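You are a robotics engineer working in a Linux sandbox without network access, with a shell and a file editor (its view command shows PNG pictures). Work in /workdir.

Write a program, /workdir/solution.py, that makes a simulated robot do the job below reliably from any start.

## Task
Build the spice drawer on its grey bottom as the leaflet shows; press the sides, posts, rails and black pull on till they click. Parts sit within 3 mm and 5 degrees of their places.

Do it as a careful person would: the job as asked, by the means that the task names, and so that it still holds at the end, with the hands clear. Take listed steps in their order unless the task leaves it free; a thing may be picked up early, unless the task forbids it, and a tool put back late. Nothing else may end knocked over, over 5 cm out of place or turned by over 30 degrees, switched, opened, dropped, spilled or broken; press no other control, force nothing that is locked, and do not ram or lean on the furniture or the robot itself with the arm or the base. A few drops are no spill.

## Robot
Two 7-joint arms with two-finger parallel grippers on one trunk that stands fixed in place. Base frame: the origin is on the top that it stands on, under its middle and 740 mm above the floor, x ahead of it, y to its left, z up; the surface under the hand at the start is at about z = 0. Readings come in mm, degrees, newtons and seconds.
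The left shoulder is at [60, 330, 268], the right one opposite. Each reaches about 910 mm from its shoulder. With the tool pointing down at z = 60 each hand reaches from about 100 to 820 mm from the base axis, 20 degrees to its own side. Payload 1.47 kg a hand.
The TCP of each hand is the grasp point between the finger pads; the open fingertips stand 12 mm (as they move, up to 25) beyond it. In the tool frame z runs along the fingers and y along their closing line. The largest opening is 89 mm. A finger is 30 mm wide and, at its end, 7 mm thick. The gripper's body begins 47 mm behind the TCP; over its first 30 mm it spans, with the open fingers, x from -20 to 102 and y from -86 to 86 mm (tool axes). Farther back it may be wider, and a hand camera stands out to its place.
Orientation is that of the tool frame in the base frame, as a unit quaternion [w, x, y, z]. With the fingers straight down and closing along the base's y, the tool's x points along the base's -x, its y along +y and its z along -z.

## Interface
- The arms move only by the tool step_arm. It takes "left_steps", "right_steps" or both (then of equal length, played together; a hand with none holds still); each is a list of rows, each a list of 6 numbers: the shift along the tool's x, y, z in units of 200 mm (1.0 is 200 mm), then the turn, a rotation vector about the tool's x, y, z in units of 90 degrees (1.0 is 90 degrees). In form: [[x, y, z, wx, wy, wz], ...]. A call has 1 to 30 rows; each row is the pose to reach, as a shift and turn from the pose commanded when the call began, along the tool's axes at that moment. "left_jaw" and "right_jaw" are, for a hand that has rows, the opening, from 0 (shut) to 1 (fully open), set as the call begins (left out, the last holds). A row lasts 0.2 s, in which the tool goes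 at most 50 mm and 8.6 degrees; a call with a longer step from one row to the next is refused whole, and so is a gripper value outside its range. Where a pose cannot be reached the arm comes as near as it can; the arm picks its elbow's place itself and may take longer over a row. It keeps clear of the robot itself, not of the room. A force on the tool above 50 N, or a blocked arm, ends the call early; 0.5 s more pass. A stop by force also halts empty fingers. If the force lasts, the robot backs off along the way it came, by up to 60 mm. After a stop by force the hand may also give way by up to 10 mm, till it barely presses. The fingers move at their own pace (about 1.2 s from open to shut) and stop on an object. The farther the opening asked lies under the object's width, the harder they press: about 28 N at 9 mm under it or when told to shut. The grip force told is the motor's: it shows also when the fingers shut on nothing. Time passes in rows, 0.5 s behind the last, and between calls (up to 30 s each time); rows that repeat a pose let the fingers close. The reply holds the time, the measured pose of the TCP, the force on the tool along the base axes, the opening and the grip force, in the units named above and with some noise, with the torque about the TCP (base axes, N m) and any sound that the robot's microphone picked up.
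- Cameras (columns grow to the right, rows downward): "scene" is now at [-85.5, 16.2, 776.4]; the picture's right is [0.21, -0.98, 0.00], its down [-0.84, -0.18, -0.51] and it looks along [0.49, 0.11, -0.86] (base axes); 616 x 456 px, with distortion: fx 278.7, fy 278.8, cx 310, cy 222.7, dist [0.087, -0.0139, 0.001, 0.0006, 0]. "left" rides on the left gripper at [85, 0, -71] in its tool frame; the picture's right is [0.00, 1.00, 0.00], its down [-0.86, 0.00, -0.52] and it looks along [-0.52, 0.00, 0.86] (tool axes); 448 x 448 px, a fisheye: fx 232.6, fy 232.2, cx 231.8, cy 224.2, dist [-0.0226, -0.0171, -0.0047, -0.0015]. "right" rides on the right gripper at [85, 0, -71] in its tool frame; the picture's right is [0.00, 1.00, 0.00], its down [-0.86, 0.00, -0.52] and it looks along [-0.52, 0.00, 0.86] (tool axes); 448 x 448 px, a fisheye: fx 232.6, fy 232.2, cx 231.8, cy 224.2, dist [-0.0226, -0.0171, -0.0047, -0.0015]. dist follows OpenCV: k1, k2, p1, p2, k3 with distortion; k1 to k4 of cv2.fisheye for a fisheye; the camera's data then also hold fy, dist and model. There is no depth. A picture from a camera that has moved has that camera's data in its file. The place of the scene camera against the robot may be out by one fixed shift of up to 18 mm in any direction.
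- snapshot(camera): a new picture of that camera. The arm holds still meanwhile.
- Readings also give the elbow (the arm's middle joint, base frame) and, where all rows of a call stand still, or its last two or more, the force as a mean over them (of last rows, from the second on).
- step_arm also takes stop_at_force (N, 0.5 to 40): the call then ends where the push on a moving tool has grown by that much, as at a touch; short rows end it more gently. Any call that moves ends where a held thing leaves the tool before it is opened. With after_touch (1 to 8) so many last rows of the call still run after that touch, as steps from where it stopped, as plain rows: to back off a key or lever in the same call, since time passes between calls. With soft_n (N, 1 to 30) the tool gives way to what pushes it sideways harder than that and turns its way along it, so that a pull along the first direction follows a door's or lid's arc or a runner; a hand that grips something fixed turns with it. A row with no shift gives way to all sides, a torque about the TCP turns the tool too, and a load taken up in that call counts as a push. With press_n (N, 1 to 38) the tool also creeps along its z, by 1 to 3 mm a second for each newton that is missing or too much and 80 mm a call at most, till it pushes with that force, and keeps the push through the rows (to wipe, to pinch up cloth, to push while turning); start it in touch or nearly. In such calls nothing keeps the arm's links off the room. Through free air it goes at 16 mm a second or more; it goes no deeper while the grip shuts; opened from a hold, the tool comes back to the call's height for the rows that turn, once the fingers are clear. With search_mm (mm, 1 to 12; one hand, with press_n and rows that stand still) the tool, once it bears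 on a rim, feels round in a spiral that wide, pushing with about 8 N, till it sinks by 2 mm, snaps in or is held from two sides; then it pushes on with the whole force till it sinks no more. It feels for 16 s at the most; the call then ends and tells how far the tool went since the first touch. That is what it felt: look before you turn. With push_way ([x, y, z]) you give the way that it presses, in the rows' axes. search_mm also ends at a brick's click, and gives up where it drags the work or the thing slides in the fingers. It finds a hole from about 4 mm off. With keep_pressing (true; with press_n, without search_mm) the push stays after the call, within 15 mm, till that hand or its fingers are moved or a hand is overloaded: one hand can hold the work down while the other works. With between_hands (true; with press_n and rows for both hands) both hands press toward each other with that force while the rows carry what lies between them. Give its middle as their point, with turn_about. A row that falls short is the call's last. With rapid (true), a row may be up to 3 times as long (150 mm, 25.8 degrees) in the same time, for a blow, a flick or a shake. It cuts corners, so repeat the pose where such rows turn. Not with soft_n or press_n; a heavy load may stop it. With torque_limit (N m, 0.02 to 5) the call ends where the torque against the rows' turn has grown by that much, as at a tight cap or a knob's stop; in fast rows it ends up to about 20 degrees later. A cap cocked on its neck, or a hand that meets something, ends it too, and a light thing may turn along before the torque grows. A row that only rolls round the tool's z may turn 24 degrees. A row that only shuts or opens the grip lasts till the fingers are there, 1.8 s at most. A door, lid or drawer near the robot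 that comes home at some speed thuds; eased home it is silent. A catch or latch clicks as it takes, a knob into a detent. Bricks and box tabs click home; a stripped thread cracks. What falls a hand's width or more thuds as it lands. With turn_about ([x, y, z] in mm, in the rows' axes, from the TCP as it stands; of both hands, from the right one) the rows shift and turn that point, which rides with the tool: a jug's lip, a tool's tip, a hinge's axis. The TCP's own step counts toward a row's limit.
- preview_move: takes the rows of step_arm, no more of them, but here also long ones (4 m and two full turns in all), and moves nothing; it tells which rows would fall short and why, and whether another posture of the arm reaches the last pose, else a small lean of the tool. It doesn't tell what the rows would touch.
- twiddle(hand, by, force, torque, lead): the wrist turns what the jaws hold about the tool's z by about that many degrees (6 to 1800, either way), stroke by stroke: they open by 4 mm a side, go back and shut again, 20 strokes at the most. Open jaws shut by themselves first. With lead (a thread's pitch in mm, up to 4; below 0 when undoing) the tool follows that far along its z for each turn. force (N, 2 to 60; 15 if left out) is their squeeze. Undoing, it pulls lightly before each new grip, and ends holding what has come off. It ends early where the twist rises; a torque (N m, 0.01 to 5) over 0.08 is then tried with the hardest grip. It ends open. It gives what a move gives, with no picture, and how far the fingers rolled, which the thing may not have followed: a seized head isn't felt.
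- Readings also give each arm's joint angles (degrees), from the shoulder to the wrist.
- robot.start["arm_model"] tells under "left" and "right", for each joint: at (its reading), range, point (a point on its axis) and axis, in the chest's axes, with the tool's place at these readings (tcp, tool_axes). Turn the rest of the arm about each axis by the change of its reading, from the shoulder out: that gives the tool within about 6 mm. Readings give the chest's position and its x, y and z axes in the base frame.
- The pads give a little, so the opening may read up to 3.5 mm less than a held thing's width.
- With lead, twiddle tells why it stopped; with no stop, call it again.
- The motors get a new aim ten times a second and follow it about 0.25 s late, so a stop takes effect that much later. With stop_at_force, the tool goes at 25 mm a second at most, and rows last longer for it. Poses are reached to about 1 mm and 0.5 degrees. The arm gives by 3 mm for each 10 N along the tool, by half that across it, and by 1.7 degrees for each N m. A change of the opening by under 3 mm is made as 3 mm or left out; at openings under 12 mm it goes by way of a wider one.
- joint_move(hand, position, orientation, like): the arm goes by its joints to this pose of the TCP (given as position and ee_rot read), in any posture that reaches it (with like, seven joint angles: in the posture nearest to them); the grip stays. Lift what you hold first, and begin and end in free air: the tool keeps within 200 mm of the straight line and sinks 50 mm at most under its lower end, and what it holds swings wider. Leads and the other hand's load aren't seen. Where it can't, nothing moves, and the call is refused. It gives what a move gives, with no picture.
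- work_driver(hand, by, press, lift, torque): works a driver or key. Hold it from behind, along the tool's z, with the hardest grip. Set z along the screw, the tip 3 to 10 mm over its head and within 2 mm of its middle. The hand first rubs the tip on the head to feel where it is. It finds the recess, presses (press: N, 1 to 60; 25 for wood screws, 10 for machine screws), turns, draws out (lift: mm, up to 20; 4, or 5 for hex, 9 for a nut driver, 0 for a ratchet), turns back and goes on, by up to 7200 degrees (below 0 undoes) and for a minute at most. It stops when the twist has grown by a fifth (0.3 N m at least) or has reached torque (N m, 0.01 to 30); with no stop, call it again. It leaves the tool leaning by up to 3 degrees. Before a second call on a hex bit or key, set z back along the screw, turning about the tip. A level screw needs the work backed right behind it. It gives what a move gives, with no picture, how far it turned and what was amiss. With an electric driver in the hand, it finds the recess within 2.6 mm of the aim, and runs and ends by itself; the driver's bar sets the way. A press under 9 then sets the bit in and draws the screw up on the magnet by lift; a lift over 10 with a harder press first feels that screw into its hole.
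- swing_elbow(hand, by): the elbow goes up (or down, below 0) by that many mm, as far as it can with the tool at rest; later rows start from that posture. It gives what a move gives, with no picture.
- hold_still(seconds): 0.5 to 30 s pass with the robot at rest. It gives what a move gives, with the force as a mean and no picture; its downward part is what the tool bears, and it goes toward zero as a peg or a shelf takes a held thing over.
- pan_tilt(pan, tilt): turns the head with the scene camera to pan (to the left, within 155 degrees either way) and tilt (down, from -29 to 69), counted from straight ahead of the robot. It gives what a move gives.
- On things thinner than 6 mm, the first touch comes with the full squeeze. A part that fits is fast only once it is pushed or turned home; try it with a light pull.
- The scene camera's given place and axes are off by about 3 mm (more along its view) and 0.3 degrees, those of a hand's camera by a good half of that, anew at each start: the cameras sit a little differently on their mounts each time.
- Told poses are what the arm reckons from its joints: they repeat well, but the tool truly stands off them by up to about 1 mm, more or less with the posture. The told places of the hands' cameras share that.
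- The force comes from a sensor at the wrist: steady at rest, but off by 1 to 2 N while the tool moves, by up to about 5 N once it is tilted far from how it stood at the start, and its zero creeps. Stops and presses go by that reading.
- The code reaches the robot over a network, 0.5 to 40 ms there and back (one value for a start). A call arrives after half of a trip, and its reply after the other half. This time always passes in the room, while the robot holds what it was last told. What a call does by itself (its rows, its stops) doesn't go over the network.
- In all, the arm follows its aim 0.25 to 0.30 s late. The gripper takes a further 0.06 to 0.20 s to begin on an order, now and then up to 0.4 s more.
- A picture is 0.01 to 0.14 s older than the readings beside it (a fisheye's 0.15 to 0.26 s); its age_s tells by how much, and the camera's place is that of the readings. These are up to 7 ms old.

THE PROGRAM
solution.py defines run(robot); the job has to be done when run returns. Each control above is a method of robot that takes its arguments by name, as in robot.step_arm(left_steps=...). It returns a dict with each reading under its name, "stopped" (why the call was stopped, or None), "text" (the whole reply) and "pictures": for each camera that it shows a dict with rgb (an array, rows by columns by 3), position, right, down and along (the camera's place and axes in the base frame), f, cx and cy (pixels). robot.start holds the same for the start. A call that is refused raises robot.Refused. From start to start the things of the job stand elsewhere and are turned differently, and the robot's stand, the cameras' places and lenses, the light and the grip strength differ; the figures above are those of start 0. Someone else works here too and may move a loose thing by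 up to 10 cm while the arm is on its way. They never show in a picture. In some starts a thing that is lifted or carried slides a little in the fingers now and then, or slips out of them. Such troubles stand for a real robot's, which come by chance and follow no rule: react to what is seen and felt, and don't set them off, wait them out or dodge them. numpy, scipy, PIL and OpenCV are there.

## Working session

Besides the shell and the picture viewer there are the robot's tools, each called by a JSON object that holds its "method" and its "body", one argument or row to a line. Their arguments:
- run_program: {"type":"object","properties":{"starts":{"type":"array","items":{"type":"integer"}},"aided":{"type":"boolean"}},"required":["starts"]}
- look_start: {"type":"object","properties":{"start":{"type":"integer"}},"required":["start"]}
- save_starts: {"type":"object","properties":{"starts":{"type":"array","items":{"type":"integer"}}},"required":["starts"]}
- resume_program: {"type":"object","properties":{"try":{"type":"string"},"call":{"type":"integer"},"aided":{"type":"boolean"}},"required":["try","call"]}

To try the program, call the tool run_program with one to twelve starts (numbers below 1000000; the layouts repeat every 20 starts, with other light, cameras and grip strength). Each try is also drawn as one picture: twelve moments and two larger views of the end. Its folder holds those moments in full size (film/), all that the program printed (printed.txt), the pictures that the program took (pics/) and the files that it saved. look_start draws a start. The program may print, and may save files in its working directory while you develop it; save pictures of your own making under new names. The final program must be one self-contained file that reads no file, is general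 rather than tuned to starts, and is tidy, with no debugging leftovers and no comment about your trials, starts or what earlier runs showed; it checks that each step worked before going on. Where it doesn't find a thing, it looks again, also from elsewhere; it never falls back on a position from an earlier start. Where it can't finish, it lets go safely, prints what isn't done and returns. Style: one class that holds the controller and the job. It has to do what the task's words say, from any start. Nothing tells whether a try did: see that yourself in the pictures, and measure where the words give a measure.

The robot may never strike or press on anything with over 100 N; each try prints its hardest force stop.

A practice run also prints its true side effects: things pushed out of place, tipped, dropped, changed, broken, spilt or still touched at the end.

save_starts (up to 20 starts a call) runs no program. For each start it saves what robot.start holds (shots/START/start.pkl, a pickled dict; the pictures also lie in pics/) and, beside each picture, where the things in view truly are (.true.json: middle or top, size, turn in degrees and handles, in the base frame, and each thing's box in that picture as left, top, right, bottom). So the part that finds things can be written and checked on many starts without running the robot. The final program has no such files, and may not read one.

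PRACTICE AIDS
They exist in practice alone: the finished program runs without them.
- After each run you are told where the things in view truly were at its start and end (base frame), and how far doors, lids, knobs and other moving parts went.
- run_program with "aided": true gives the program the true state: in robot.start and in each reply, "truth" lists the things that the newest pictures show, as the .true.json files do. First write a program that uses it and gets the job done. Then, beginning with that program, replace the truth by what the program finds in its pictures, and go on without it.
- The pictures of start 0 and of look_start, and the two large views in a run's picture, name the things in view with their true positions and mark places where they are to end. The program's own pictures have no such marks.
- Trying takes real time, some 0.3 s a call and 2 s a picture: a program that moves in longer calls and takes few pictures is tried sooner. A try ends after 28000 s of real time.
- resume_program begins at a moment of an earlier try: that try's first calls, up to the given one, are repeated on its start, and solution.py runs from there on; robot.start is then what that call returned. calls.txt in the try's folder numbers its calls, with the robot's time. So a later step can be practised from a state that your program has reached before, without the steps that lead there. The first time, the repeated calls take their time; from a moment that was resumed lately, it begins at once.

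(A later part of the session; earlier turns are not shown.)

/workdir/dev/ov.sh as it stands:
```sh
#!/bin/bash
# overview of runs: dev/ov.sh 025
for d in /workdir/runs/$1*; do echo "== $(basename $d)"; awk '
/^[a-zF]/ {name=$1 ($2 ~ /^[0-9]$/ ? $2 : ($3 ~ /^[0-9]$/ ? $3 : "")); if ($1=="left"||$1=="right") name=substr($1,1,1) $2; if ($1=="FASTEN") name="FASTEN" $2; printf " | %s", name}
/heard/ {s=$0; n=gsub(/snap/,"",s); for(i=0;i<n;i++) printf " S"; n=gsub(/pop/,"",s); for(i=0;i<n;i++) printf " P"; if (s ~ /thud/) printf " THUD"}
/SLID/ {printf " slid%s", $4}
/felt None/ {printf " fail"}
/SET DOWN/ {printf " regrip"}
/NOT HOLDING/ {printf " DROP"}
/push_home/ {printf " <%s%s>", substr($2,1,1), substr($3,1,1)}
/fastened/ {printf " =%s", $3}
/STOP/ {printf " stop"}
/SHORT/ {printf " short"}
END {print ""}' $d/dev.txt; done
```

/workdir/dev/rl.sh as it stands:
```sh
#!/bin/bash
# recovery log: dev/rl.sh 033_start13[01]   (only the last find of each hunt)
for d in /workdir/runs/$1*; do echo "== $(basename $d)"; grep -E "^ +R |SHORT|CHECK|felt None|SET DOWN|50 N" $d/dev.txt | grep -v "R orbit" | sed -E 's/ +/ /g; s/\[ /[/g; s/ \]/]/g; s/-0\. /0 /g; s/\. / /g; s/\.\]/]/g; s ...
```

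{"method": "run_program", "body": {
  "starts": [180,181,182,183,184,185,186,187,188,189,190,191],
  "aided": true
}}

```text
start 180: the program ran to its end; ended at 1998 s after 1511 calls; force stops 0; side effects: none; picture: runs/045_start180/film.png
truly, at the start (base frame, mm): drawer back middle [355.0, -232.0, 43.0], turned 0.0 degrees; oak drawer front middle [355.0, 549.0, 71.0], turned 180.0 degrees; oak divider middle [355.0, 352.0, 38.0], turned 0.0 degrees; oak divider middle [355.0, 392.0, 38.0], turned 0.0 degrees; oak divider middle [355.0, 432.0, 38.0], turned 0.0 degrees; walnut divider middle [355.0, -112.0, 38.0], turned 0.0 degrees; walnut divider middle [355.0, -152.0, 38.0], turned 0.0 degrees; walnut divider middle [355.0, -192.0, 38.0], turned 0.0 degrees; left drawer side middle [355.0, 310.0, 50.0], turned -90.0 degrees; right drawer side middle [355.0, -70.0, 50.0], turned -90.0 degrees; rail post middle [445.0, 485.0, 39.0], turned -90.0 degrees; rail post middle [490.0, 485.0, 39.0], turned -90.0 degrees; rail post middle [405.0, -285.0, 39.0], turned -90.0 degrees; rail post middle [460.0, -285.0, 39.0], turned -90.0 degrees; gallery rail middle [305.0, 483.0, 34.0], turned -90.0 degrees; gallery rail middle [305.0, -332.0, 34.0], turned -90.0 degrees
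truly, at the end (base frame, mm): drawer back middle [491.0, 120.0, 59.0], turned -90.0 degrees; oak drawer front middle [242.0, 120.0, 74.0], turned -90.0 degrees; oak divider middle [373.0, 62.0, 54.0], turned 0.0 degrees; oak divider middle [373.0, 120.0, 54.0], turned 0.0 degrees; oak divider middle [373.0, 179.0, 54.0], turned 0.0 degrees; walnut divider middle [429.0, 120.0, 54.0], turned -90.0 degrees; walnut divider middle [372.0, 120.0, 54.0], turned -90.0 degrees; walnut divider middle [316.0, 121.0, 54.0], turned -90.0 degrees; left drawer side middle [373.0, 244.0, 54.0], turned -90.0 degrees; right drawer side middle [373.0, -4.0, 54.0], turned -90.0 degrees; rail post middle [458.0, 244.0, 99.0], turned -89.0 degrees; rail post middle [288.0, -4.0, 99.0], turned -90.0 degrees; rail post middle [458.0, -4.0, 99.0], turned -89.0 degrees; gallery rail middle [373.0, 244.0, 118.0], turned 90.0 degrees; gallery rail middle [373.0, -4.0, 118.0], turned -90.0 degrees; edge pull middle [226.0, 120.0, 119.0], turned -90.0 degrees
The drawer is built.

start 181: the program ran to its end; ended at 953 s after 742 calls; force stops 0; side effects: none; picture: runs/045_start181/film.png
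truly, at the start (base frame, mm): drawer back middle [355.0, -232.0, 43.0], turned 0.0 degrees; oak drawer front middle [355.0, 549.0, 71.0], turned -180.0 degrees; oak divider middle [355.0, 352.0, 38.0], turned 0.0 degrees; oak divider middle [355.0, 392.0, 38.0], turned 0.0 degrees; oak divider middle [355.0, 432.0, 38.0], turned 0.0 degrees; walnut divider middle [355.0, -112.0, 38.0], turned 0.0 degrees; walnut divider middle [355.0, -152.0, 38.0], turned 0.0 degrees; walnut divider middle [355.0, -192.0, 38.0], turned 0.0 degrees; left drawer side middle [355.0, 310.0, 50.0], turned -90.0 degrees; right drawer side middle [355.0, -70.0, 50.0], turned -90.0 degrees; rail post middle [445.0, 485.0, 39.0], turned -90.0 degrees; rail post middle [490.0, 485.0, 39.0], turned -90.0 degrees; rail post middle [405.0, -285.0, 39.0], turned -90.0 degrees; rail post middle [460.0, -285.0, 39.0], turned -90.0 degrees; gallery rail middle [305.0, 483.0, 34.0], turned -90.0 degrees; gallery rail middle [305.0, -332.0, 34.0], turned -90.0 degrees
truly, at the end (base frame, mm): drawer back middle [491.0, 120.0, 59.0], turned -90.0 degrees; oak drawer front middle [242.0, 121.0, 74.0], turned -90.0 degrees; oak divider middle [373.0, 62.0, 54.0], turned 0.0 degrees; oak divider middle [373.0, 120.0, 54.0], turned 0.0 degrees; oak divider middle [373.0, 179.0, 54.0], turned 0.0 degrees; walnut divider middle [429.0, 120.0, 54.0], turned -90.0 degrees; walnut divider middle [373.0, 120.0, 54.0], turned -90.0 degrees; walnut divider middle [316.0, 120.0, 54.0], turned -90.0 degrees; left drawer side middle [373.0, 244.0, 54.0], turned -90.0 degrees; right drawer side middle [373.0, -4.0, 54.0], turned -90.0 degrees; rail post middle [458.0, 244.0, 99.0], turned -90.0 degrees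; rail post middle [288.0, -4.0, 99.0], turned -90.0 degrees; rail post middle [458.0, -4.0, 99.0], turned -89.0 degrees; gallery rail middle [373.0, 244.0, 118.0], turned -90.0 degrees; gallery rail middle [373.0, -4.0, 118.0], turned -90.0 degrees; edge pull middle [226.0, 121.0, 119.0], turned -90.0 degrees
The drawer is built.

start 182: the program ran to its end; ended at 2146 s after 667 calls; force stops 15, the hardest at 73 N; side effects: spice front is still touched; picture: runs/045_start182/film.png
truly, at the start (base frame, mm): drawer back middle [305.0, -182.0, 43.0], turned 0.0 degrees; oak drawer front middle [305.0, 599.0, 71.0], turned 180.0 degrees; oak divider middle [305.0, 402.0, 38.0], turned 0.0 degrees; oak divider middle [305.0, 442.0, 38.0], turned 0.0 degrees; oak divider middle [305.0, 482.0, 38.0], turned 0.0 degrees; walnut divider middle [305.0, -62.0, 38.0], turned 0.0 degrees; walnut divider middle [305.0, -102.0, 38.0], turned 0.0 degrees; walnut divider middle [305.0, -142.0, 38.0], turned 0.0 degrees; left drawer side middle [305.0, 360.0, 50.0], turned -90.0 degrees; right drawer side middle [305.0, -20.0, 50.0], turned -90.0 degrees; rail post middle [395.0, 535.0, 39.0], turned -90.0 degrees; rail post middle [440.0, 535.0, 39.0], turned -90.0 degrees; rail post middle [355.0, -235.0, 39.0], turned -90.0 degrees; rail post middle [410.0, -235.0, 39.0], turned -90.0 degrees; gallery rail middle [255.0, 533.0, 34.0], turned -90.0 degrees; gallery rail middle [255.0, -282.0, 34.0], turned -90.0 degrees
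truly, at the end (base frame, mm): drawer back middle [442.0, 168.0, 59.0], turned -90.0 degrees; oak drawer front middle [229.0, 351.0, 97.0], turned -140.0 degrees; oak divider middle [321.0, 403.0, 38.0], turned 0.0 degrees; oak divider middle [306.0, 442.0, 38.0], turned 0.0 degrees; oak divider middle [306.0, 482.0, 38.0], turned 0.0 degrees; walnut divider middle [306.0, -62.0, 38.0], turned 0.0 degrees; walnut divider middle [306.0, -102.0, 38.0], turned 0.0 degrees; walnut divider middle [306.0, -142.0, 38.0], turned 0.0 degrees; left drawer side middle [324.0, 293.0, 54.0], turned -90.0 degrees; right drawer side middle [324.0, 45.0, 54.0], turned -90.0 degrees; rail post middle [396.0, 535.0, 39.0], turned -90.0 degrees; rail post middle [441.0, 534.0, 39.0], turned -90.0 degrees; rail post middle [356.0, -235.0, 39.0], turned -90.0 degrees; rail post middle [411.0, -235.0, 39.0], turned -90.0 degrees; gallery rail middle [256.0, 533.0, 34.0], turned -90.0 degrees; gallery rail middle [256.0, -282.0, 34.0], turned -90.0 degrees
The drawer is not finished: the front cannot be picked up. Parts that are not in: front, oak divider 1, oak divider 2, oak divider 3, walnut divider 1, walnut divider 2, walnut divider 3, post 1, post 2, post 3, post 4, left rail, right rail, pull.

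start 183: the program ran to its end; ended at 916 s after 735 calls; force stops 0; side effects: none; picture: runs/045_start183/film.png
truly, at the start (base frame, mm): drawer back middle [355.0, -232.0, 43.0], turned 0.0 degrees; oak drawer front middle [355.0, 549.0, 71.0], turned 180.0 degrees; oak divider middle [355.0, 352.0, 38.0], turned 0.0 degrees; oak divider middle [355.0, 392.0, 38.0], turned 0.0 degrees; oak divider middle [355.0, 432.0, 38.0], turned 0.0 degrees; walnut divider middle [355.0, -112.0, 38.0], turned 0.0 degrees; walnut divider middle [355.0, -152.0, 38.0], turned 0.0 degrees; walnut divider middle [355.0, -192.0, 38.0], turned 0.0 degrees; left drawer side middle [355.0, 310.0, 50.0], turned -90.0 degrees; right drawer side middle [355.0, -70.0, 50.0], turned -90.0 degrees; rail post middle [445.0, 485.0, 39.0], turned -90.0 degrees; rail post middle [490.0, 485.0, 39.0], turned -90.0 degrees; rail post middle [405.0, -285.0, 39.0], turned -90.0 degrees; rail post middle [460.0, -285.0, 39.0], turned -90.0 degrees; gallery rail middle [305.0, 483.0, 34.0], turned -90.0 degrees; gallery rail middle [305.0, -332.0, 34.0], turned -90.0 degrees
truly, at the end (base frame, mm): drawer back middle [491.0, 120.0, 59.0], turned -90.0 degrees; oak drawer front middle [242.0, 121.0, 74.0], turned -90.0 degrees; oak divider middle [373.0, 62.0, 54.0], turned 0.0 degrees; oak divider middle [372.0, 120.0, 54.0], turned 0.0 degrees; oak divider middle [372.0, 179.0, 54.0], turned 0.0 degrees; walnut divider middle [429.0, 121.0, 54.0], turned -90.0 degrees; walnut divider middle [372.0, 121.0, 54.0], turned -90.0 degrees; walnut divider middle [316.0, 120.0, 54.0], turned -90.0 degrees; left drawer side middle [373.0, 244.0, 54.0], turned -90.0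 degrees; right drawer side middle [373.0, -4.0, 54.0], turned -90.0 degrees; rail post middle [458.0, 244.0, 99.0], turned -90.0 degrees; rail post middle [288.0, -4.0, 99.0], turned -90.0 degrees; rail post middle [458.0, -4.0, 99.0], turned -90.0 degrees; gallery rail middle [373.0, 244.0, 118.0], turned -90.0 degrees; gallery rail middle [373.0, -4.0, 118.0], turned -90.0 degrees; edge pull middle [226.0, 120.0, 119.0], turned -90.0 degrees
The drawer is built.

start 184: the program ran to its end; ended at 1146 s after 900 calls; force stops 0; side effects: none; picture: runs/045_start184/film.png
truly, at the start (base frame, mm): drawer back middle [355.0, -332.0, 43.0], turned 0.0 degrees; oak drawer front middle [355.0, 449.0, 71.0], turned 180.0 degrees; oak divider middle [355.0, 252.0, 38.0], turned 0.0 degrees; oak divider middle [355.0, 292.0, 38.0], turned 0.0 degrees; oak divider middle [355.0, 332.0, 38.0], turned 0.0 degrees; walnut divider middle [355.0, -212.0, 38.0], turned 0.0 degrees; walnut divider middle [355.0, -252.0, 38.0], turned 0.0 degrees; walnut divider middle [355.0, -292.0, 38.0], turned 0.0 degrees; left drawer side middle [355.0, 210.0, 50.0], turned -90.0 degrees; right drawer side middle [355.0, -170.0, 50.0], turned -90.0 degrees; rail post middle [445.0, 385.0, 39.0], turned -90.0 degrees; rail post middle [490.0, 385.0, 39.0], turned -90.0 degrees; rail post middle [405.0, -385.0, 39.0], turned -90.0 degrees; rail post middle [460.0, -385.0, 39.0], turned -90.0 degrees; gallery rail middle [305.0, 383.0, 34.0], turned -90.0 degrees; gallery rail middle [305.0, -432.0, 34.0], turned -90.0 degrees
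truly, at the end (base frame, mm): drawer back middle [491.0, 19.0, 59.0], turned -90.0 degrees; oak drawer front middle [242.0, 19.0, 74.0], turned -90.0 degrees; oak divider middle [373.0, -40.0, 54.0], turned 0.0 degrees; oak divider middle [373.0, 19.0, 54.0], turned 0.0 degrees; oak divider middle [373.0, 77.0, 54.0], turned 0.0 degrees; walnut divider middle [429.0, 19.0, 54.0], turned -90.0 degrees; walnut divider middle [372.0, 19.0, 54.0], turned -90.0 degrees; walnut divider middle [316.0, 19.0, 54.0], turned -90.0 degrees; left drawer side middle [373.0, 144.0, 54.0], turned -90.0 degrees; right drawer side middle [373.0, -104.0, 54.0], turned -90.0 degrees; rail post middle [288.0, 144.0, 99.0], turned -90.0 degrees; rail post middle [458.0, 144.0, 99.0], turned -89.0 degrees; rail post middle [288.0, -104.0, 99.0], turned -90.0 degrees; rail post middle [458.0, -104.0, 99.0], turned -89.0 degrees; gallery rail middle [373.0, 144.0, 118.0], turned -90.0 degrees; gallery rail middle [373.0, -104.0, 118.0], turned -90.0 degrees
The drawer is built.

start 185: the program ran to its end; ended at 1246 s after 951 calls; force stops 0; side effects: none; picture: runs/045_start185/film.png
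truly, at the start (base frame, mm): drawer back middle [355.0, -232.0, 43.0], turned 0.0 degrees; oak drawer front middle [355.0, 549.0, 71.0], turned 180.0 degrees; oak divider middle [355.0, 352.0, 38.0], turned 0.0 degrees; oak divider middle [355.0, 392.0, 38.0], turned 0.0 degrees; oak divider middle [355.0, 432.0, 38.0], turned 0.0 degrees; walnut divider middle [355.0, -112.0, 38.0], turned 0.0 degrees; walnut divider middle [355.0, -152.0, 38.0], turned 0.0 degrees; walnut divider middle [355.0, -192.0, 38.0], turned 0.0 degrees; left drawer side middle [355.0, 310.0, 50.0], turned -90.0 degrees; right drawer side middle [355.0, -70.0, 50.0], turned -90.0 degrees; rail post middle [445.0, 485.0, 39.0], turned -90.0 degrees; rail post middle [490.0, 485.0, 39.0], turned -90.0 degrees; rail post middle [405.0, -285.0, 39.0], turned -90.0 degrees; rail post middle [460.0, -285.0, 39.0], turned -90.0 degrees; gallery rail middle [305.0, 483.0, 34.0], turned -90.0 degrees; gallery rail middle [305.0, -332.0, 34.0], turned -90.0 degrees
truly, at the end (base frame, mm): drawer back middle [491.0, 120.0, 59.0], turned -90.0 degrees; oak drawer front middle [242.0, 121.0, 74.0], turned -90.0 degrees; oak divider middle [373.0, 62.0, 54.0], turned 0.0 degrees; oak divider middle [373.0, 121.0, 54.0], turned 0.0 degrees; oak divider middle [373.0, 179.0, 54.0], turned 0.0 degrees; walnut divider middle [429.0, 120.0, 54.0], turned 90.0 degrees; walnut divider middle [373.0, 121.0, 54.0], turned -90.0 degrees; walnut divider middle [317.0, 121.0, 54.0], turned -90.0 degrees; left drawer side middle [373.0, 244.0, 54.0], turned -90.0 degrees; right drawer side middle [373.0, -4.0, 54.0], turned -90.0 degrees; rail post middle [458.0, 244.0, 99.0], turned -89.0 degrees; rail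 post middle [288.0, -4.0, 99.0], turned -90.0 degrees; rail post middle [458.0, -4.0, 99.0], turned -89.0 degrees; gallery rail middle [373.0, 244.0, 118.0], turned -90.0 degrees; gallery rail middle [373.0, -4.0, 118.0], turned -90.0 degrees; edge pull middle [226.0, 121.0, 119.0], turned -90.0 degrees
The drawer is built.

start 186: the program ran to its end; ended at 1844 s after 1534 calls; force stops 0; side effects: none; picture: runs/045_start186/film.png
truly, at the start (base frame, mm): drawer back middle [355.0, -232.0, 43.0], turned 0.0 degrees; oak drawer front middle [355.0, 549.0, 71.0], turned 180.0 degrees; oak divider middle [355.0, 352.0, 38.0], turned 0.0 degrees; oak divider middle [355.0, 392.0, 38.0], turned 0.0 degrees; oak divider middle [355.0, 432.0, 38.0], turned 0.0 degrees; walnut divider middle [355.0, -112.0, 38.0], turned 0.0 degrees; walnut divider middle [355.0, -152.0, 38.0], turned 0.0 degrees; walnut divider middle [355.0, -192.0, 38.0], turned 0.0 degrees; left drawer side middle [355.0, 310.0, 50.0], turned -90.0 degrees; right drawer side middle [355.0, -70.0, 50.0], turned -90.0 degrees; rail post middle [445.0, 485.0, 39.0], turned -90.0 degrees; rail post middle [490.0, 485.0, 39.0], turned -90.0 degrees; rail post middle [405.0, -285.0, 39.0], turned -90.0 degrees; rail post middle [460.0, -285.0, 39.0], turned -90.0 degrees; gallery rail middle [305.0, 483.0, 34.0], turned -90.0 degrees; gallery rail middle [305.0, -332.0, 34.0], turned -90.0 degrees
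truly, at the end (base frame, mm): drawer back middle [492.0, 121.0, 62.0], turned -90.0 degrees; oak drawer front middle [243.0, 121.0, 77.0], turned -90.0 degrees; oak divider middle [373.0, 63.0, 55.0], turned 0.0 degrees; oak divider middle [374.0, 121.0, 57.0], turned 0.0 degrees; oak divider middle [373.0, 180.0, 58.0], turned 0.0 degrees; walnut divider middle [430.0, 121.0, 57.0], turned -90.0 degrees; walnut divider middle [373.0, 121.0, 57.0], turned -90.0 degrees; walnut divider middle [317.0, 121.0, 57.0], turned -90.0 degrees; left drawer side middle [374.0, 245.0, 60.0], turned -90.0 degrees; right drawer side middle [374.0, -3.0, 55.0], turned -90.0 degrees; rail post middle [459.0, 244.0, 105.0], turned -89.0 degrees; rail post middle [289.0, -4.0, 99.0], turned -90.0 degrees; rail post middle [459.0, -4.0, 99.0], turned 75.0 degrees; gallery rail middle [374.0, 244.0, 124.0], turned -90.0 degrees; gallery rail middle [374.0, -4.0, 118.0], turned -90.0 degrees; edge pull middle [226.0, 120.0, 122.0], turned -90.0 degrees
The drawer is built.

start 187: the program ran to its end; ended at 844 s after 715 calls; force stops 0; side effects: none; picture: runs/045_start187/film.png
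truly, at the start (base frame, mm): drawer back middle [355.0, -232.0, 43.0], turned 0.0 degrees; oak drawer front middle [355.0, 549.0, 71.0], turned 180.0 degrees; oak divider middle [355.0, 352.0, 38.0], turned 0.0 degrees; oak divider middle [355.0, 392.0, 38.0], turned 0.0 degrees; oak divider middle [355.0, 432.0, 38.0], turned 0.0 degrees; walnut divider middle [355.0, -112.0, 38.0], turned 0.0 degrees; walnut divider middle [355.0, -152.0, 38.0], turned 0.0 degrees; walnut divider middle [355.0, -192.0, 38.0], turned 0.0 degrees; left drawer side middle [355.0, 310.0, 50.0], turned -90.0 degrees; right drawer side middle [355.0, -70.0, 50.0], turned -90.0 degrees; rail post middle [445.0, 485.0, 39.0], turned -90.0 degrees; rail post middle [490.0, 485.0, 39.0], turned -90.0 degrees; rail post middle [405.0, -285.0, 39.0], turned -90.0 degrees; rail post middle [460.0, -285.0, 39.0], turned -90.0 degrees; gallery rail middle [305.0, 483.0, 34.0], turned -90.0 degrees; gallery rail middle [305.0, -332.0, 34.0], turned -90.0 degrees
truly, at the end (base frame, mm): drawer back middle [491.0, 119.0, 59.0], turned -90.0 degrees; oak drawer front middle [242.0, 120.0, 74.0], turned -90.0 degrees; oak divider middle [373.0, 61.0, 54.0], turned 0.0 degrees; oak divider middle [373.0, 120.0, 54.0], turned 0.0 degrees; oak divider middle [373.0, 178.0, 54.0], turned 0.0 degrees; walnut divider middle [429.0, 120.0, 54.0], turned -90.0 degrees; walnut divider middle [372.0, 120.0, 54.0], turned -90.0 degrees; walnut divider middle [316.0, 120.0, 54.0], turned -90.0 degrees; left drawer side middle [373.0, 244.0, 54.0], turned -90.0 degrees; right drawer side middle [373.0, -4.0, 54.0], turned -90.0 degrees; rail post middle [458.0, 244.0, 99.0], turned -90.0 degrees;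 rail post middle [288.0, -4.0, 99.0], turned -90.0 degrees; rail post middle [458.0, -4.0, 99.0], turned -90.0 degrees; gallery rail middle [373.0, 244.0, 118.0], turned -90.0 degrees; gallery rail middle [373.0, -4.0, 118.0], turned -90.0 degrees; edge pull middle [226.0, 120.0, 119.0], turned -90.0 degrees
The drawer is built.

start 188: the program ran to its end; ended at 1494 s after 1324 calls; force stops 0; side effects: none; picture: runs/045_start188/film.png
truly, at the start (base frame, mm): drawer back middle [305.0, -182.0, 43.0], turned 0.0 degrees; oak drawer front middle [305.0, 599.0, 71.0], turned -180.0 degrees; oak divider middle [305.0, 402.0, 38.0], turned 0.0 degrees; oak divider middle [305.0, 442.0, 38.0], turned 0.0 degrees; oak divider middle [305.0, 482.0, 38.0], turned 0.0 degrees; walnut divider middle [305.0, -62.0, 38.0], turned 0.0 degrees; walnut divider middle [305.0, -102.0, 38.0], turned 0.0 degrees; walnut divider middle [305.0, -142.0, 38.0], turned 0.0 degrees; left drawer side middle [305.0, 360.0, 50.0], turned -90.0 degrees; right drawer side middle [305.0, -20.0, 50.0], turned -90.0 degrees; rail post middle [395.0, 535.0, 39.0], turned -90.0 degrees; rail post middle [440.0, 535.0, 39.0], turned -90.0 degrees; rail post middle [355.0, -235.0, 39.0], turned -90.0 degrees; rail post middle [410.0, -235.0, 39.0], turned -90.0 degrees; gallery rail middle [255.0, 533.0, 34.0], turned -90.0 degrees; gallery rail middle [255.0, -282.0, 34.0], turned -90.0 degrees
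truly, at the end (base frame, mm): drawer back middle [441.0, 169.0, 59.0], turned -90.0 degrees; oak drawer front middle [192.0, 170.0, 74.0], turned -90.0 degrees; oak divider middle [323.0, 111.0, 54.0], turned 0.0 degrees; oak divider middle [323.0, 170.0, 54.0], turned 0.0 degrees; oak divider middle [323.0, 228.0, 54.0], turned 0.0 degrees; walnut divider middle [379.0, 169.0, 54.0], turned -90.0 degrees; walnut divider middle [323.0, 170.0, 54.0], turned -90.0 degrees; walnut divider middle [267.0, 169.0, 54.0], turned -90.0 degrees; left drawer side middle [323.0, 294.0, 54.0], turned -90.0 degrees; right drawer side middle [323.0, 46.0, 54.0], turned -90.0 degrees; rail post middle [408.0, 294.0, 99.0], turned -75.0 degrees; rail post middle [238.0, 46.0, 99.0], turned -89.0 degrees; rail post middle [408.0, 46.0, 99.0], turned -90.0 degrees; gallery rail middle [323.0, 294.0, 118.0], turned -90.0 degrees; gallery rail middle [323.0, 46.0, 118.0], turned -90.0 degrees; edge pull middle [176.0, 170.0, 119.0], turned -90.0 degrees
The drawer is built.

start 189: the program ran to its end; ended at 1015 s after 881 calls; force stops 0; side effects: none; picture: runs/045_start189/film.png
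truly, at the start (base frame, mm): drawer back middle [305.0, -182.0, 43.0], turned 0.0 degrees; oak drawer front middle [305.0, 599.0, 71.0], turned 180.0 degrees; oak divider middle [305.0, 402.0, 38.0], turned 0.0 degrees; oak divider middle [305.0, 442.0, 38.0], turned 0.0 degrees; oak divider middle [305.0, 482.0, 38.0], turned 0.0 degrees; walnut divider middle [305.0, -62.0, 38.0], turned 0.0 degrees; walnut divider middle [305.0, -102.0, 38.0], turned 0.0 degrees; walnut divider middle [305.0, -142.0, 38.0], turned 0.0 degrees; left drawer side middle [305.0, 360.0, 50.0], turned -90.0 degrees; right drawer side middle [305.0, -20.0, 50.0], turned -90.0 degrees; rail post middle [395.0, 535.0, 39.0], turned -90.0 degrees; rail post middle [440.0, 535.0, 39.0], turned -90.0 degrees; rail post middle [355.0, -235.0, 39.0], turned -90.0 degrees; rail post middle [410.0, -235.0, 39.0], turned -90.0 degrees; gallery rail middle [255.0, 533.0, 34.0], turned -90.0 degrees; gallery rail middle [255.0, -282.0, 34.0], turned -90.0 degrees
truly, at the end (base frame, mm): drawer back middle [441.0, 169.0, 59.0], turned -90.0 degrees; oak drawer front middle [192.0, 170.0, 74.0], turned -90.0 degrees; oak divider middle [323.0, 111.0, 54.0], turned 0.0 degrees; oak divider middle [323.0, 169.0, 54.0], turned 0.0 degrees; oak divider middle [323.0, 228.0, 54.0], turned 0.0 degrees; walnut divider middle [379.0, 170.0, 54.0], turned -90.0 degrees; walnut divider middle [322.0, 169.0, 54.0], turned -90.0 degrees; walnut divider middle [266.0, 169.0, 54.0], turned -90.0 degrees; left drawer side middle [323.0, 294.0, 54.0], turned -90.0 degrees; right drawer side middle [323.0, 46.0, 54.0], turned -90.0 degrees; rail post middle [408.0, 293.0, 99.0], turned -90.0 degrees;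 rail post middle [238.0, 46.0, 99.0], turned -90.0 degrees; rail post middle [408.0, 45.0, 99.0], turned 105.0 degrees; gallery rail middle [323.0, 294.0, 118.0], turned -90.0 degrees; gallery rail middle [323.0, 46.0, 118.0], turned -90.0 degrees; edge pull middle [176.0, 170.0, 119.0], turned -90.0 degrees
The drawer is built.

start 190: the program ran to its end; ended at 923 s after 802 calls; force stops 0; side effects: none; picture: runs/045_start190/film.png
truly, at the start (base frame, mm): drawer back middle [355.0, -232.0, 43.0], turned 0.0 degrees; oak drawer front middle [355.0, 549.0, 71.0], turned 180.0 degrees; oak divider middle [355.0, 352.0, 38.0], turned 0.0 degrees; oak divider middle [355.0, 392.0, 38.0], turned 0.0 degrees; oak divider middle [355.0, 432.0, 38.0], turned 0.0 degrees; walnut divider middle [355.0, -112.0, 38.0], turned 0.0 degrees; walnut divider middle [355.0, -152.0, 38.0], turned 0.0 degrees; walnut divider middle [355.0, -192.0, 38.0], turned 0.0 degrees; left drawer side middle [355.0, 310.0, 50.0], turned -90.0 degrees; right drawer side middle [355.0, -70.0, 50.0], turned -90.0 degrees; rail post middle [445.0, 485.0, 39.0], turned -90.0 degrees; rail post middle [490.0, 485.0, 39.0], turned -90.0 degrees; rail post middle [405.0, -285.0, 39.0], turned -90.0 degrees; rail post middle [460.0, -285.0, 39.0], turned -90.0 degrees; gallery rail middle [305.0, 483.0, 34.0], turned -90.0 degrees; gallery rail middle [305.0, -332.0, 34.0], turned -90.0 degrees
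truly, at the end (base frame, mm): drawer back middle [491.0, 120.0, 59.0], turned -90.0 degrees; oak drawer front middle [242.0, 120.0, 74.0], turned -90.0 degrees; oak divider middle [373.0, 62.0, 54.0], turned 0.0 degrees; oak divider middle [373.0, 121.0, 54.0], turned 0.0 degrees; oak divider middle [373.0, 179.0, 54.0], turned 0.0 degrees; walnut divider middle [429.0, 120.0, 54.0], turned -90.0 degrees; walnut divider middle [373.0, 120.0, 54.0], turned -90.0 degrees; walnut divider middle [317.0, 120.0, 54.0], turned -90.0 degrees; left drawer side middle [373.0, 244.0, 54.0], turned -90.0 degrees; right drawer side middle [373.0, -4.0, 54.0], turned -90.0 degrees; rail post middle [458.0, 244.0, 99.0], turned -89.0 degrees; rail post middle [288.0, -4.0, 99.0], turned -89.0 degrees; rail post middle [458.0, -4.0, 99.0], turned 106.0 degrees; gallery rail middle [373.0, 244.0, 118.0], turned -90.0 degrees; gallery rail middle [373.0, -4.0, 118.0], turned -90.0 degrees; edge pull middle [226.0, 120.0, 119.0], turned -90.0 degrees
The drawer is built.

start 191: the program ran to its end; ended at 979 s after 844 calls; force stops 0; side effects: none; picture: runs/045_start191/film.png
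truly, at the start (base frame, mm): drawer back middle [355.0, -282.0, 43.0], turned 0.0 degrees; oak drawer front middle [355.0, 499.0, 71.0], turned -180.0 degrees; oak divider middle [355.0, 302.0, 38.0], turned 0.0 degrees; oak divider middle [355.0, 342.0, 38.0], turned 0.0 degrees; oak divider middle [355.0, 382.0, 38.0], turned 0.0 degrees; walnut divider middle [355.0, -162.0, 38.0], turned 0.0 degrees; walnut divider middle [355.0, -202.0, 38.0], turned 0.0 degrees; walnut divider middle [355.0, -242.0, 38.0], turned 0.0 degrees; left drawer side middle [355.0, 260.0, 50.0], turned -90.0 degrees; right drawer side middle [355.0, -120.0, 50.0], turned -90.0 degrees; rail post middle [445.0, 435.0, 39.0], turned -90.0 degrees; rail post middle [490.0, 435.0, 39.0], turned -90.0 degrees; rail post middle [405.0, -335.0, 39.0], turned -90.0 degrees; rail post middle [460.0, -335.0, 39.0], turned -90.0 degrees; gallery rail middle [305.0, 433.0, 34.0], turned -90.0 degrees; gallery rail middle [305.0, -382.0, 34.0], turned -90.0 degrees
truly, at the end (base frame, mm): drawer back middle [491.0, 71.0, 59.0], turned -90.0 degrees; oak drawer front middle [242.0, 70.0, 74.0], turned -90.0 degrees; oak divider middle [373.0, 12.0, 54.0], turned 0.0 degrees; oak divider middle [373.0, 71.0, 54.0], turned 0.0 degrees; oak divider middle [373.0, 129.0, 54.0], turned 0.0 degrees; walnut divider middle [429.0, 70.0, 54.0], turned -90.0 degrees; walnut divider middle [373.0, 71.0, 54.0], turned -90.0 degrees; walnut divider middle [317.0, 70.0, 54.0], turned -90.0 degrees; left drawer side middle [373.0, 194.0, 54.0], turned -90.0 degrees; right drawer side middle [373.0, -54.0, 54.0], turned -90.0 degrees; rail post middle [288.0, 194.0, 99.0], turned -92.0 degrees; rail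 post middle [458.0, 194.0, 99.0], turned -94.0 degrees; rail post middle [288.0, -54.0, 99.0], turned -90.0 degrees; rail post middle [458.0, -54.0, 99.0], turned -90.0 degrees; gallery rail middle [373.0, 194.0, 118.0], turned -90.0 degrees; gallery rail middle [373.0, -54.0, 118.0], turned -90.0 degrees
The drawer is built.
```

```bash
cd /workdir && bash dev/ov.sh 045; bash dev/rl.sh 045
```

```text
== 045_start180
 | plan | lside S | rside S | FASTEN2 =2 | back P S P S | front slid6.0 P S P S P | oak1 | oak2 | oak3 fail | walnut1 P S | walnut2 | walnut3 slid1.8 | post1 S | post2 S | post3 S | post4 P S | FASTEN4 <ls> S <rs> S =6 | lrail P P DROP DROP regrip stop stop regrip stop | FASTEN4 <ls> S <rs> S =6 fail fail regrip stop | FASTEN6 =6 fail fail regrip stop regrip stop regrip stop | FASTEN6 =6 <lr> S | rrail S | pull <p(> S | FASTEN9 =9
== 045_start181
 | plan | lside S | rside S | FASTEN2 =2 | back P S | front P S P S | oak1 DROP DROP stop regrip | FASTEN2 =2 | oak2 | oak3 | walnut1 | walnut2 | walnut3 | post1 S | post2 S | post3 S P | post4 S | FASTEN5 <ls> S =6 | lrail <lr> S | rrail <rr> S | pull <p(> S | FASTEN9 =9
== 045_start182
 | plan | lside S | rside S | FASTEN2 =2 | back P S | front DROP DROP P S stop stop stop stop stop stop P stop stop stop stop stop stop stop stop stop
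== 045_start183
 | plan | lside S | rside S | FASTEN2 =2 | back P S P S | front | oak1 | oak2 | oak3 | walnut1 | walnut2 | walnut3 DROP DROP regrip stop | FASTEN2 =2 | post1 S | post2 S | post3 P S | post4 S | FASTEN5 <ls> S =6 | lrail <lr> S | rrail S | pull P S | FASTEN8 <ls> S P S =9
== 045_start184
 | plan | lside <ls> S | rside S | FASTEN2 =2 | back P S P S | front P P stop fail regrip stop | FASTEN0 <ls> S <rs> S =2 P P | oak1 | oak2 | oak3 | walnut1 DROP DROP regrip stop | FASTEN0 <ls> S <rs> S P S P S =2 P | walnut2 P | walnut3 | post1 S | post2 S | post3 S | post4 S | FASTEN4 <ls> S <rs> S P S =6 | lrail S | rrail S | pull P <p(> S | FASTEN8 <ls> <rs> S =9
== 045_start185
 | plan | lside S | rside S | FASTEN2 =2 | back P P S S | front P S P | oak1 slid14.3 fail slid3.9 | oak2 | oak3 slid5.0 | walnut1 DROP DROP regrip stop | FASTEN1 <ls> S =2 slid15.8 P | walnut2 | walnut3 slid3.5 | post1 S | post2 S | post3 S P S P S | post4 S S | FASTEN6 =6 | lrail <lr> S | rrail <rr> S | pull P <p(> S | FASTEN8 <ls> S P S =9
== 045_start186
 | plan | lside S | rside S | FASTEN2 =2 | back slid10.7 P S P S | front slid9.8 stop fail regrip stop | FASTEN2 =2 slid4.1 stop fail regrip stop regrip stop | FASTEN2 =2 P P S S P P | oak1 slid15.4 | oak2 | oak3 stop | walnut1 slid0.9 | walnut2 slid4.9 fail fail regrip slid22.6 stop | FASTEN0 <ls> S P S P S P S P S P S P <rs> S <ls> S P S =2 P P | walnut3 slid1.2 | post1 S | post2 THUD DROP DROP regrip stop | FASTEN1 <ls> S P S <rs> S =3 S | post3 slid5.8 P S P S | post4 S slid5.7 S P | FASTEN5 <ls> S P S =6 | lrail slid5.7 <lr> S | rrail <rr> S | pull P <p(> S | FASTEN8 <ls> S P S P S P S P P S P S P S <rs> S =9
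== 045_start187
 | plan | lside S | rside S | FASTEN2 =2 | back P S | front | oak1 | oak2 | oak3 DROP DROP | FASTEN2 =2 | walnut1 | walnut2 | walnut3 | post1 S | post2 S | post3 S | post4 S | FASTEN6 =6 | lrail S | rrail <rr> S | pull P <p(> S | FASTEN8 <ls> <rs> S P S =9
== 045_start188
 | plan | lside S | rside S | FASTEN2 =2 | back P S | front stop P S fail P S fail regrip stop | FASTEN2 =2 P | oak1 | oak2 | oak3 | walnut1 | walnut2 | walnut3 | post1 S | post2 S | post3 S | post4 DROP DROP | FASTEN4 <ls> <rs> S =5 fail fail regrip stop | FASTEN5 =5 fail fail regrip stop | FASTEN5 =5 S | FASTEN6 =6 | lrail <lr> S | rrail <rr> S | pull <p(> S | FASTEN9 =9
== 045_start189
 | plan | lside S | rside slid3.5 S | FASTEN2 =2 | back P S P S | front P S fail P fail regrip stop | FASTEN1 <ls> <rs> S =2 P | oak1 slid4.9 | oak2 | oak3 | walnut1 P | walnut2 | walnut3 slid1.9 | post1 S | post2 THUD DROP DROP regrip stop | FASTEN1 <ls> S P S <rs> S =3 P S | post3 S | post4 P S | FASTEN4 <ls> S <rs> S =6 | lrail <lr> S | rrail S | pull P <p(> S | FASTEN8 <ls> S =9
== 045_start190
 | plan | lside S | rside S | FASTEN2 =2 | back P S | front | oak1 | oak2 P S | oak3 fail | walnut1 | walnut2 | walnut3 P | post1 S | post2 DROP DROP stop stop regrip stop | FASTEN2 <ls> S =3 S | post3 S | post4 P S | FASTEN5 <ls> S =6 | lrail S | rrail <rr> S | pull P <p(> S | FASTEN8 <ls> S =9
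== 045_start191
 | plan | lside <ls> S | rside S P S | FASTEN2 =2 | back P S P S P S P P S | front | oak1 | oak2 | oak3 | walnut1 | walnut2 | walnut3 DROP DROP regrip stop | FASTEN1 <ls> <rs> S =2 P | post1 S S | post2 P S | post3 S | post4 P S | FASTEN4 <ls> S <rs> S P <p1> <p2> <p3> <p4> <ls> S =6 | lrail <lr> S | rrail <rr> S | pull <p(> S | FASTEN9 =9
== 045_start180
 | felt None
 DROPPED left rail #617 [-2 -5 -38 -3 0 2]
 retrieve left rail #617
 found [-69 395 -11 175 0 -0] 0.48 e[-0.2 -0.6 -1.9] tilt 180 (3) | grasp #638 c2.6 w 12 open 33 depth 10 lean 0 tilt 5  | snatch True 12.0 short 0.9 | hang True #650 12.0 | in hand [-1.2 0.4 -2 80.5 -0.6 179.9] 0.54 | take_over True #667 12.7 reversed | SET DOWN #669
 found [-23 251 2 79 -1 -0] 0.53 e[-2.2 -1 -0] tilt 90 (3) | grasp #709 c1.1 w 13 open 34 depth 21 lean 0 tilt 11  | snatch True 12.7 short 1.1 | hang True #721 12.0 | in hand [-4.6 -0.6 -1.6 110.6 -0.5 -0.3] 0.52 | take_over True #738 12.7  | SET DOWN #740
 found [-11 252 2 -86 0 -0] 0.52 e[0.5 0.6 -0.2] tilt 90 (3) | retrieved False 332 s | felt None | felt None | SET DOWN #990
 retrieve left rail #1007
 found [-19 253 2 -89 0 0] 0.52 e[-0.7 0.5 -0] tilt 90 (3) | retrieved False 35 s | felt None | felt None | SET DOWN #1219
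 retrieve left rail #1236
 found [-18 253 2 3 0 0] 0.57 e[-0.1 0.4 -0.4] tilt 90 (3) | grasp #1257 c0.6 w 12 open 34 depth 22 lean 0 tilt 3  | snatch True 12.7 short 0.5 | hang True #1269 12.7 | in hand [0.2 2 -3.2 116.9 0.1 -0] 0.56 | take_over True #1286 12.0  | SET DOWN #1288
 found [-16 251 3 79 -1 -0] 0.50 e[0.4 -0.8 0.4] tilt 0 (3) | grasp #1328 c1.1 w 13 open 35 depth 19 lean 0 tilt 11  | snatch True 12.0 short -0.7 | hang True #1340 13.2 | in hand [-0.3 0.3 -2.5 -69.6 0.3 -0.5] 0.49 | take_over True #1357 12.0  | SET DOWN #1359
 found [-16 252 2 1 0 0] 0.55 e[0.3 1 -0.6] tilt 0 (3) | retrieved False 322 s
== 045_start181
 DROPPED oak divider 1 #156 [-4 -5 -92 -12 5 -6]
 retrieve oak divider 1 #156
 found [-21 245 -1 -91 0 1] 0.66 e[-1.3 -0.2 0.4] tilt 90 (3) | drag #177 [-5 -28 -0] c8.8 tilt 5
 found [-22 222 -1 -91 0 -0] 0.60 e[-0.6 0.2 -0.1] tilt 90 (3) | grasp #203 c5.8 w 45 open 59 depth 6 lean 0 tilt 1  | snatch True 44.9 short 0.0 | hang True #215 6.0 | in hand [0 2.7 -2.8 11.3 0.2 0.1] 0.46 | take_over True #232 6.0  | SET DOWN #234
 found [-19 232 7 0 0 0] 0.51 e[-1 0.2 0.1] tilt 0 (3) | retrieved False 258 s
== 045_start182
 DROPPED front #122 [-45 219 -110 6 2 -45]
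 retrieve front #122
 found [199 824 13 0 0 -92] 0.54 e[283.7 629.7 -57.6] tilt 15 (38) | drag #418 [-4 -39 -0] c143.6 tilt 44
 STOP stopped in row 7 (left hand): the force on the tool passed its limit at 50 N (the readings are from after the stop
 STOP stopped in row 2 (left hand): the force on the tool passed its limit at 50 N (the readings are from after the stop
 EXC RuntimeError('the left hand cannot get to its place')
 found [199 825 16 0 0 -92] 0.58 e[284.7 630.2 -55] tilt 15 (3) | drag #443 [-6 -39 -0] c153.9 tilt 41
 STOP stopped in row 7 (left hand): the force on the tool passed its limit at 50 N (the readings are from after the stop
 EXC RuntimeError('the left hand cannot get to its place')
 found [147 871 14 0 0 88] 0.57 e[239.9 685.9 -53.1] tilt 14 (17) | drag #581 [10 -36 0] c222.9 tilt 44
 STOP stopped in row 7 (left hand): the force on the tool passed its limit at 50 N (the readings are from after the stop
 STOP stopped in row 2 (left hand): the force on the tool passed its limit at 50 N (the readings are from after the stop
 EXC RuntimeError('the left hand cannot get to its place')
 found [199 825 15 0 -1 -92] 0.56 e[293.2 642.1 -51.7] tilt 14 (3) | drag #606 [-14 -35 -0] c158.3 tilt 41
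 STOP stopped in row 7 (left hand): the force on the tool passed its limit at 50 N (the readings are from after the stop
 STOP stopped (left hand): the force on the tool passed its limit at 50 N (the readings are from after the stop)
 EXC RuntimeError('the left hand cannot get to its place')
 found [199 824 16 -1 -1 -92] 0.54 e[294.1 642.3 -50.4] tilt 14 (4) | drag #641 [12 -38 0] c150.6 tilt 42
 STOP stopped in row 7 (left hand): the force on the tool passed its limit at 50 N (the readings are from after the stop
 STOP stopped (left hand): the force on the tool passed its limit at 50 N (the readings are from after the stop)
 STOP stopped in row 2 (left hand): the force on the tool passed its limit at 50 N (the readings are from after the stop
 EXC RuntimeError('the left hand cannot get to its place')
 found [148 880 14 0 1 88] 0.59 e[243.9 699.3 -52.2] tilt 14 (3)
== 045_start183
 DROPPED walnut divider 3 #346 [3 4 -47 -5 -1 0]
 retrieve walnut divider 3 #346
 found [-16 -345 -2 87 0 -0] 0.65 e[-0.3 0.6 -0.5] tilt 90 (3) | grasp #367 c1.9 w 45 open 65 depth 14 lean 0 tilt 3  | snatch True 44.8 short 0.4 | hang True #379 5.9 | in hand [0.4 0 0 0.7 -0.1 -0.1] 0.64 | take_over True #396 5.9  | SET DOWN #398
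 found [-19 -312 6 0 0 0] 0.57 e[-0.4 -0.4 -0.8] tilt 0 (3) | retrieved False 188 s
== 045_start184
 | felt None | SET DOWN #154
 retrieve front #173
 found [-18 438 40 0 0 0] 0.64 e[0 8.2 -0.2] tilt 0 (3) | retrieved False 43 s
 DROPPED walnut divider 1 #365 [13 -11 -106 0 4 4]
 retrieve walnut divider 1 #365
 found [1 -197 -1 -90 0 -4] 0.56 e[-0.4 0.4 -0.1] tilt 90 (3) | grasp #386 c4.3 w 45 open 63 depth 9 lean 0 tilt 6  | snatch True 44.8 short -0.0 | hang True #398 6.1 | in hand [-0.1 3 -0.4 -11.7 0.3 0.1] 0.56 | take_over True #415 6.1  | SET DOWN #417
 found [-18 -232 6 0 0 0] 0.55 e[0.1 0.3 -0.7] tilt 0 (3) | retrieved False 185 s
== 045_start185
 | felt None
 DROPPED walnut divider 1 #313 [-12 -7 -105 1 4 7]
 retrieve walnut divider 1 #313
 found [-26 -200 -1 -91 -1 -7] 0.43 e[-0.6 -0.1 0.1] tilt 90 (6) | grasp #354 c4.5 w 45 open 66 depth 8 lean 0 tilt 3  | snatch True 44.8 short 0.4 | hang True #366 6.0 | in hand [0.3 -3.8 0.4 11.9 0 179.9] 0.52 | take_over True #383 6.0 reversed | SET DOWN #385
 found [-20 -232 6 179 -1 0] 0.41 e[-0.4 -0.2 -0.7] tilt 0 (6) | retrieved False 353 s
== 045_start186
 | felt None | SET DOWN #147
 retrieve front #167
 found [-19 437 40 0 0 0] 0.63 e[-0.7 9 -0.4] tilt 0 (3) | retrieved False 43 s | felt None | SET DOWN #219
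 retrieve front #240
 found [-18 437 43 0 2 0] 0.63 e[-1 8.7 -0.5] tilt 2 (3) | grasp #261 c0.6 w 18 open 40 depth 21 lean 0 tilt 2  | snatch True 18.2 short -0.5 | SET DOWN #267
 found [-19 437 39 0 0 -0] 0.63 e[-0.6 8.7 -0.8] tilt 0 (3) | retrieved False 154 s | felt None | felt None | SET DOWN #578
 retrieve walnut divider 2 #592
 found [-19 -272 6 -1 0 0] 0.52 e[-0.8 0.4 -0.8] tilt 0 (3) | retrieved False 35 s
 DROPPED post 2 #948 [-8 -12 -114 0 -2 -6]
 retrieve post 2 #948
 found [83 -400 2 74 2 111] 0.52 e[-0.2 1 0.5] tilt 89 (3) | grasp #969 c5.7 w 10 open 31 depth 6 lean 0 tilt 2  | snatch True 9.6 short 0.0 | hang True #981 9.6 | SET DOWN #983 | retrieved False 93 s
== 045_start187
 DROPPED oak divider 3 #235 [8 2 -86 -3 -1 -2]
 retrieve oak divider 3 #235
 found [-7 311 6 0 0 -0] 0.56 e[-0.7 0.4 -0.5] tilt 0 (3) | retrieved False 36 s
== 045_start188
 | felt None | felt None | SET DOWN #208
 retrieve front #226
 found [-14 438 39 0 0 -0] 0.57 e[-1.6 9.5 -1] tilt 0 (3) | retrieved False 45 s
 DROPPED post 4 #612 [-1 0 -55 2 2 -4]
 retrieve post 4 #612
 found [119 369 7 77 -72 35] 0.41 e[-2.4 0 -3.3] tilt 20 (8) | retrieved False 131 s | felt None | felt None | SET DOWN #900 | felt None | felt None | SET DOWN #1123
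== 045_start189
 | felt None | felt None | SET DOWN #200
 retrieve front #221
 found [-15 438 40 0 0 -0] 0.61 e[-1.4 9.4 0] tilt 0 (3) | retrieved False 44 s
 DROPPED post 2 #573 [0 10 -126 -13 2 7]
 retrieve post 2 #573
 found [63 -459 -10 89 4 56] 0.54 e[-0.9 0.3 0.8] tilt 90 (3) | grasp #594 c7.6 w 10 open 27 depth 5 lean 0 tilt 4  | snatch True 9.7 short 1.1 | hang True #606 10.1 | SET DOWN #608 | retrieved False 90 s
== 045_start190
 | felt None
 DROPPED post 2 #473 [7 3 -103 11 3 -8]
 retrieve post 2 #473
 found [57 -385 -9 -122 -3 18] 0.56 e[-1 -0.2 1.8] tilt 90 (3) | grasp #494 c13.5 w 10 open 26 depth 6 lean 2 tilt 2 mid | snatch True 9.6 short -0.4 | lay_down #498
 found [2 -259 -9 -97 -1 1] 0.63 e[-1.8 0.8 1.7] tilt 90 (3) | grasp #526 c4.7 w 10 open 30 depth 8 lean 0 tilt 1  | snatch True 9.6 short 0.4 | hang True #538 9.6 | SET DOWN #540 | retrieved False 168 s
== 045_start191
 DROPPED walnut divider 3 #373 [-2 4 -34 2 -1 -0]
 retrieve walnut divider 3 #373
 found [-22 -311 13 -5 -4 -1] 0.55 e[0.2 0.3 0.1] tilt 6 (3) | grasp #394 c0.8 w 6 open 27 depth 20 lean 0 tilt 6  | snatch True 5.9 short 0.2 | SET DOWN #398
 found [-18 -312 7 0 0 -0] 0.53 e[-0.1 0.3 -0.4] tilt 0 (3) | retrieved False 128 s
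```

```bash
cd /workdir && grep -n -E "^[a-zF]|heard|push_home|fastened|STOP|SLID|ROCKED" runs/045_start186/dev.txt | tail -90 | cut -c1-170
```

```text
231:walnut divider 1 636.5 #436
238:   SLID by touch 0.9 #454
262:walnut divider 2 684.2 #481
267:   SLID by touch 4.9 #493
342:   SLID by touch 22.6 #583
348:      STOP stopped in row 2 (right hand): the force on the tool changed by as much as was asked; the commanded pose now lies on the row's line, as far along as the to
356:FASTEN 0 824.5 #613
357:   push_home left side (14,) 0
359:      heard snap 859.4
361:      heard pop 866.4
362:      heard snap 868.3
372:      heard pop 880.6
373:      heard snap 881.6
376:      heard pop 883.3
377:      heard snap 885.2
381:      heard pop 889.5
382:      heard snap 890.4
398:      heard pop 911.0
400:      heard snap 911.9
409:      heard pop 924.0
421:   push_home right side (14,) 0
425:      heard snap 955.7
427:   push_home left side (20,) 0
430:      heard snap 968.5
457:      heard pop 1017.4
458:      heard snap 1018.4
482:   fastened True 2
497:      heard pop 1080.2
504:      heard pop 1085.5
516:walnut divider 3 1096.0 #855
524:   SLID by touch 1.2 #875
551:post 1 1145.9 #905
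566:      heard snap 1177.5
568:post 2 1180.7 #937
571:      heard thud 1195.2
590:      STOP stopped in row 2 (left hand): the force on the tool changed by as much as was asked; the commanded pose now lies on the row's line, as far along as the too
592:FASTEN 1 1288.1 #1003
593:   push_home left side (14,) 0
596:      heard snap 1294.5
598:      heard pop 1301.7
599:      heard snap 1302.6
645:   push_home right side (14,) 0
649:      heard snap 1387.5
651:   fastened True 3
666:      heard snap 1424.0
670:post 3 1429.2 #1137
677:   SLID by touch 5.8 #1155
679:      heard pop 1453.5
682:      heard snap 1455.2
688:      heard pop 1463.7
692:      heard snap 1466.5
695:post 4 1470.8 #1176
700:      heard snap 1488.5
703:   SLID by touch 5.7 #1194
715:      heard snap, pop 1505.5
721:FASTEN 5 1512.0 #1218
722:   push_home left side (14,) 0
725:      heard snap 1517.0
727:      heard pop 1524.2
728:      heard snap 1525.1
776:   fastened True 6
777:left rail 1600.2 #1310
784:   SLID by touch 5.7 #1328
793:   push_home left rail (45, 0) 0
798:      heard snap 1638.9
800:right rail 1641.4 #1348
814:   push_home right rail (45, 0) 0
822:      heard snap 1682.7
824:pull 1685.2 #1388
837:      heard pop 1714.8
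841:   push_home pull (45, 0) 0
847:      heard snap 1730.4
849:FASTEN 8 1732.8 #1429
850:   push_home left side (14,) 0
853:      heard snap 1742.7
858:      heard pop 1755.6
859:      heard snap 1756.6
862:      heard pop 1759.4
863:      heard snap 1760.4
866:      heard pop 1763.0
867:      heard pop, snap 1764.0
873:      heard pop 1769.3
875:      heard snap 1771.2
878:      heard pop 1773.7
879:      heard snap 1774.6
892:      heard pop 1793.5
894:      heard snap 1795.4
916:   push_home right side (14,) 0
921:      heard snap 1837.8
923:   fastened True 9
```

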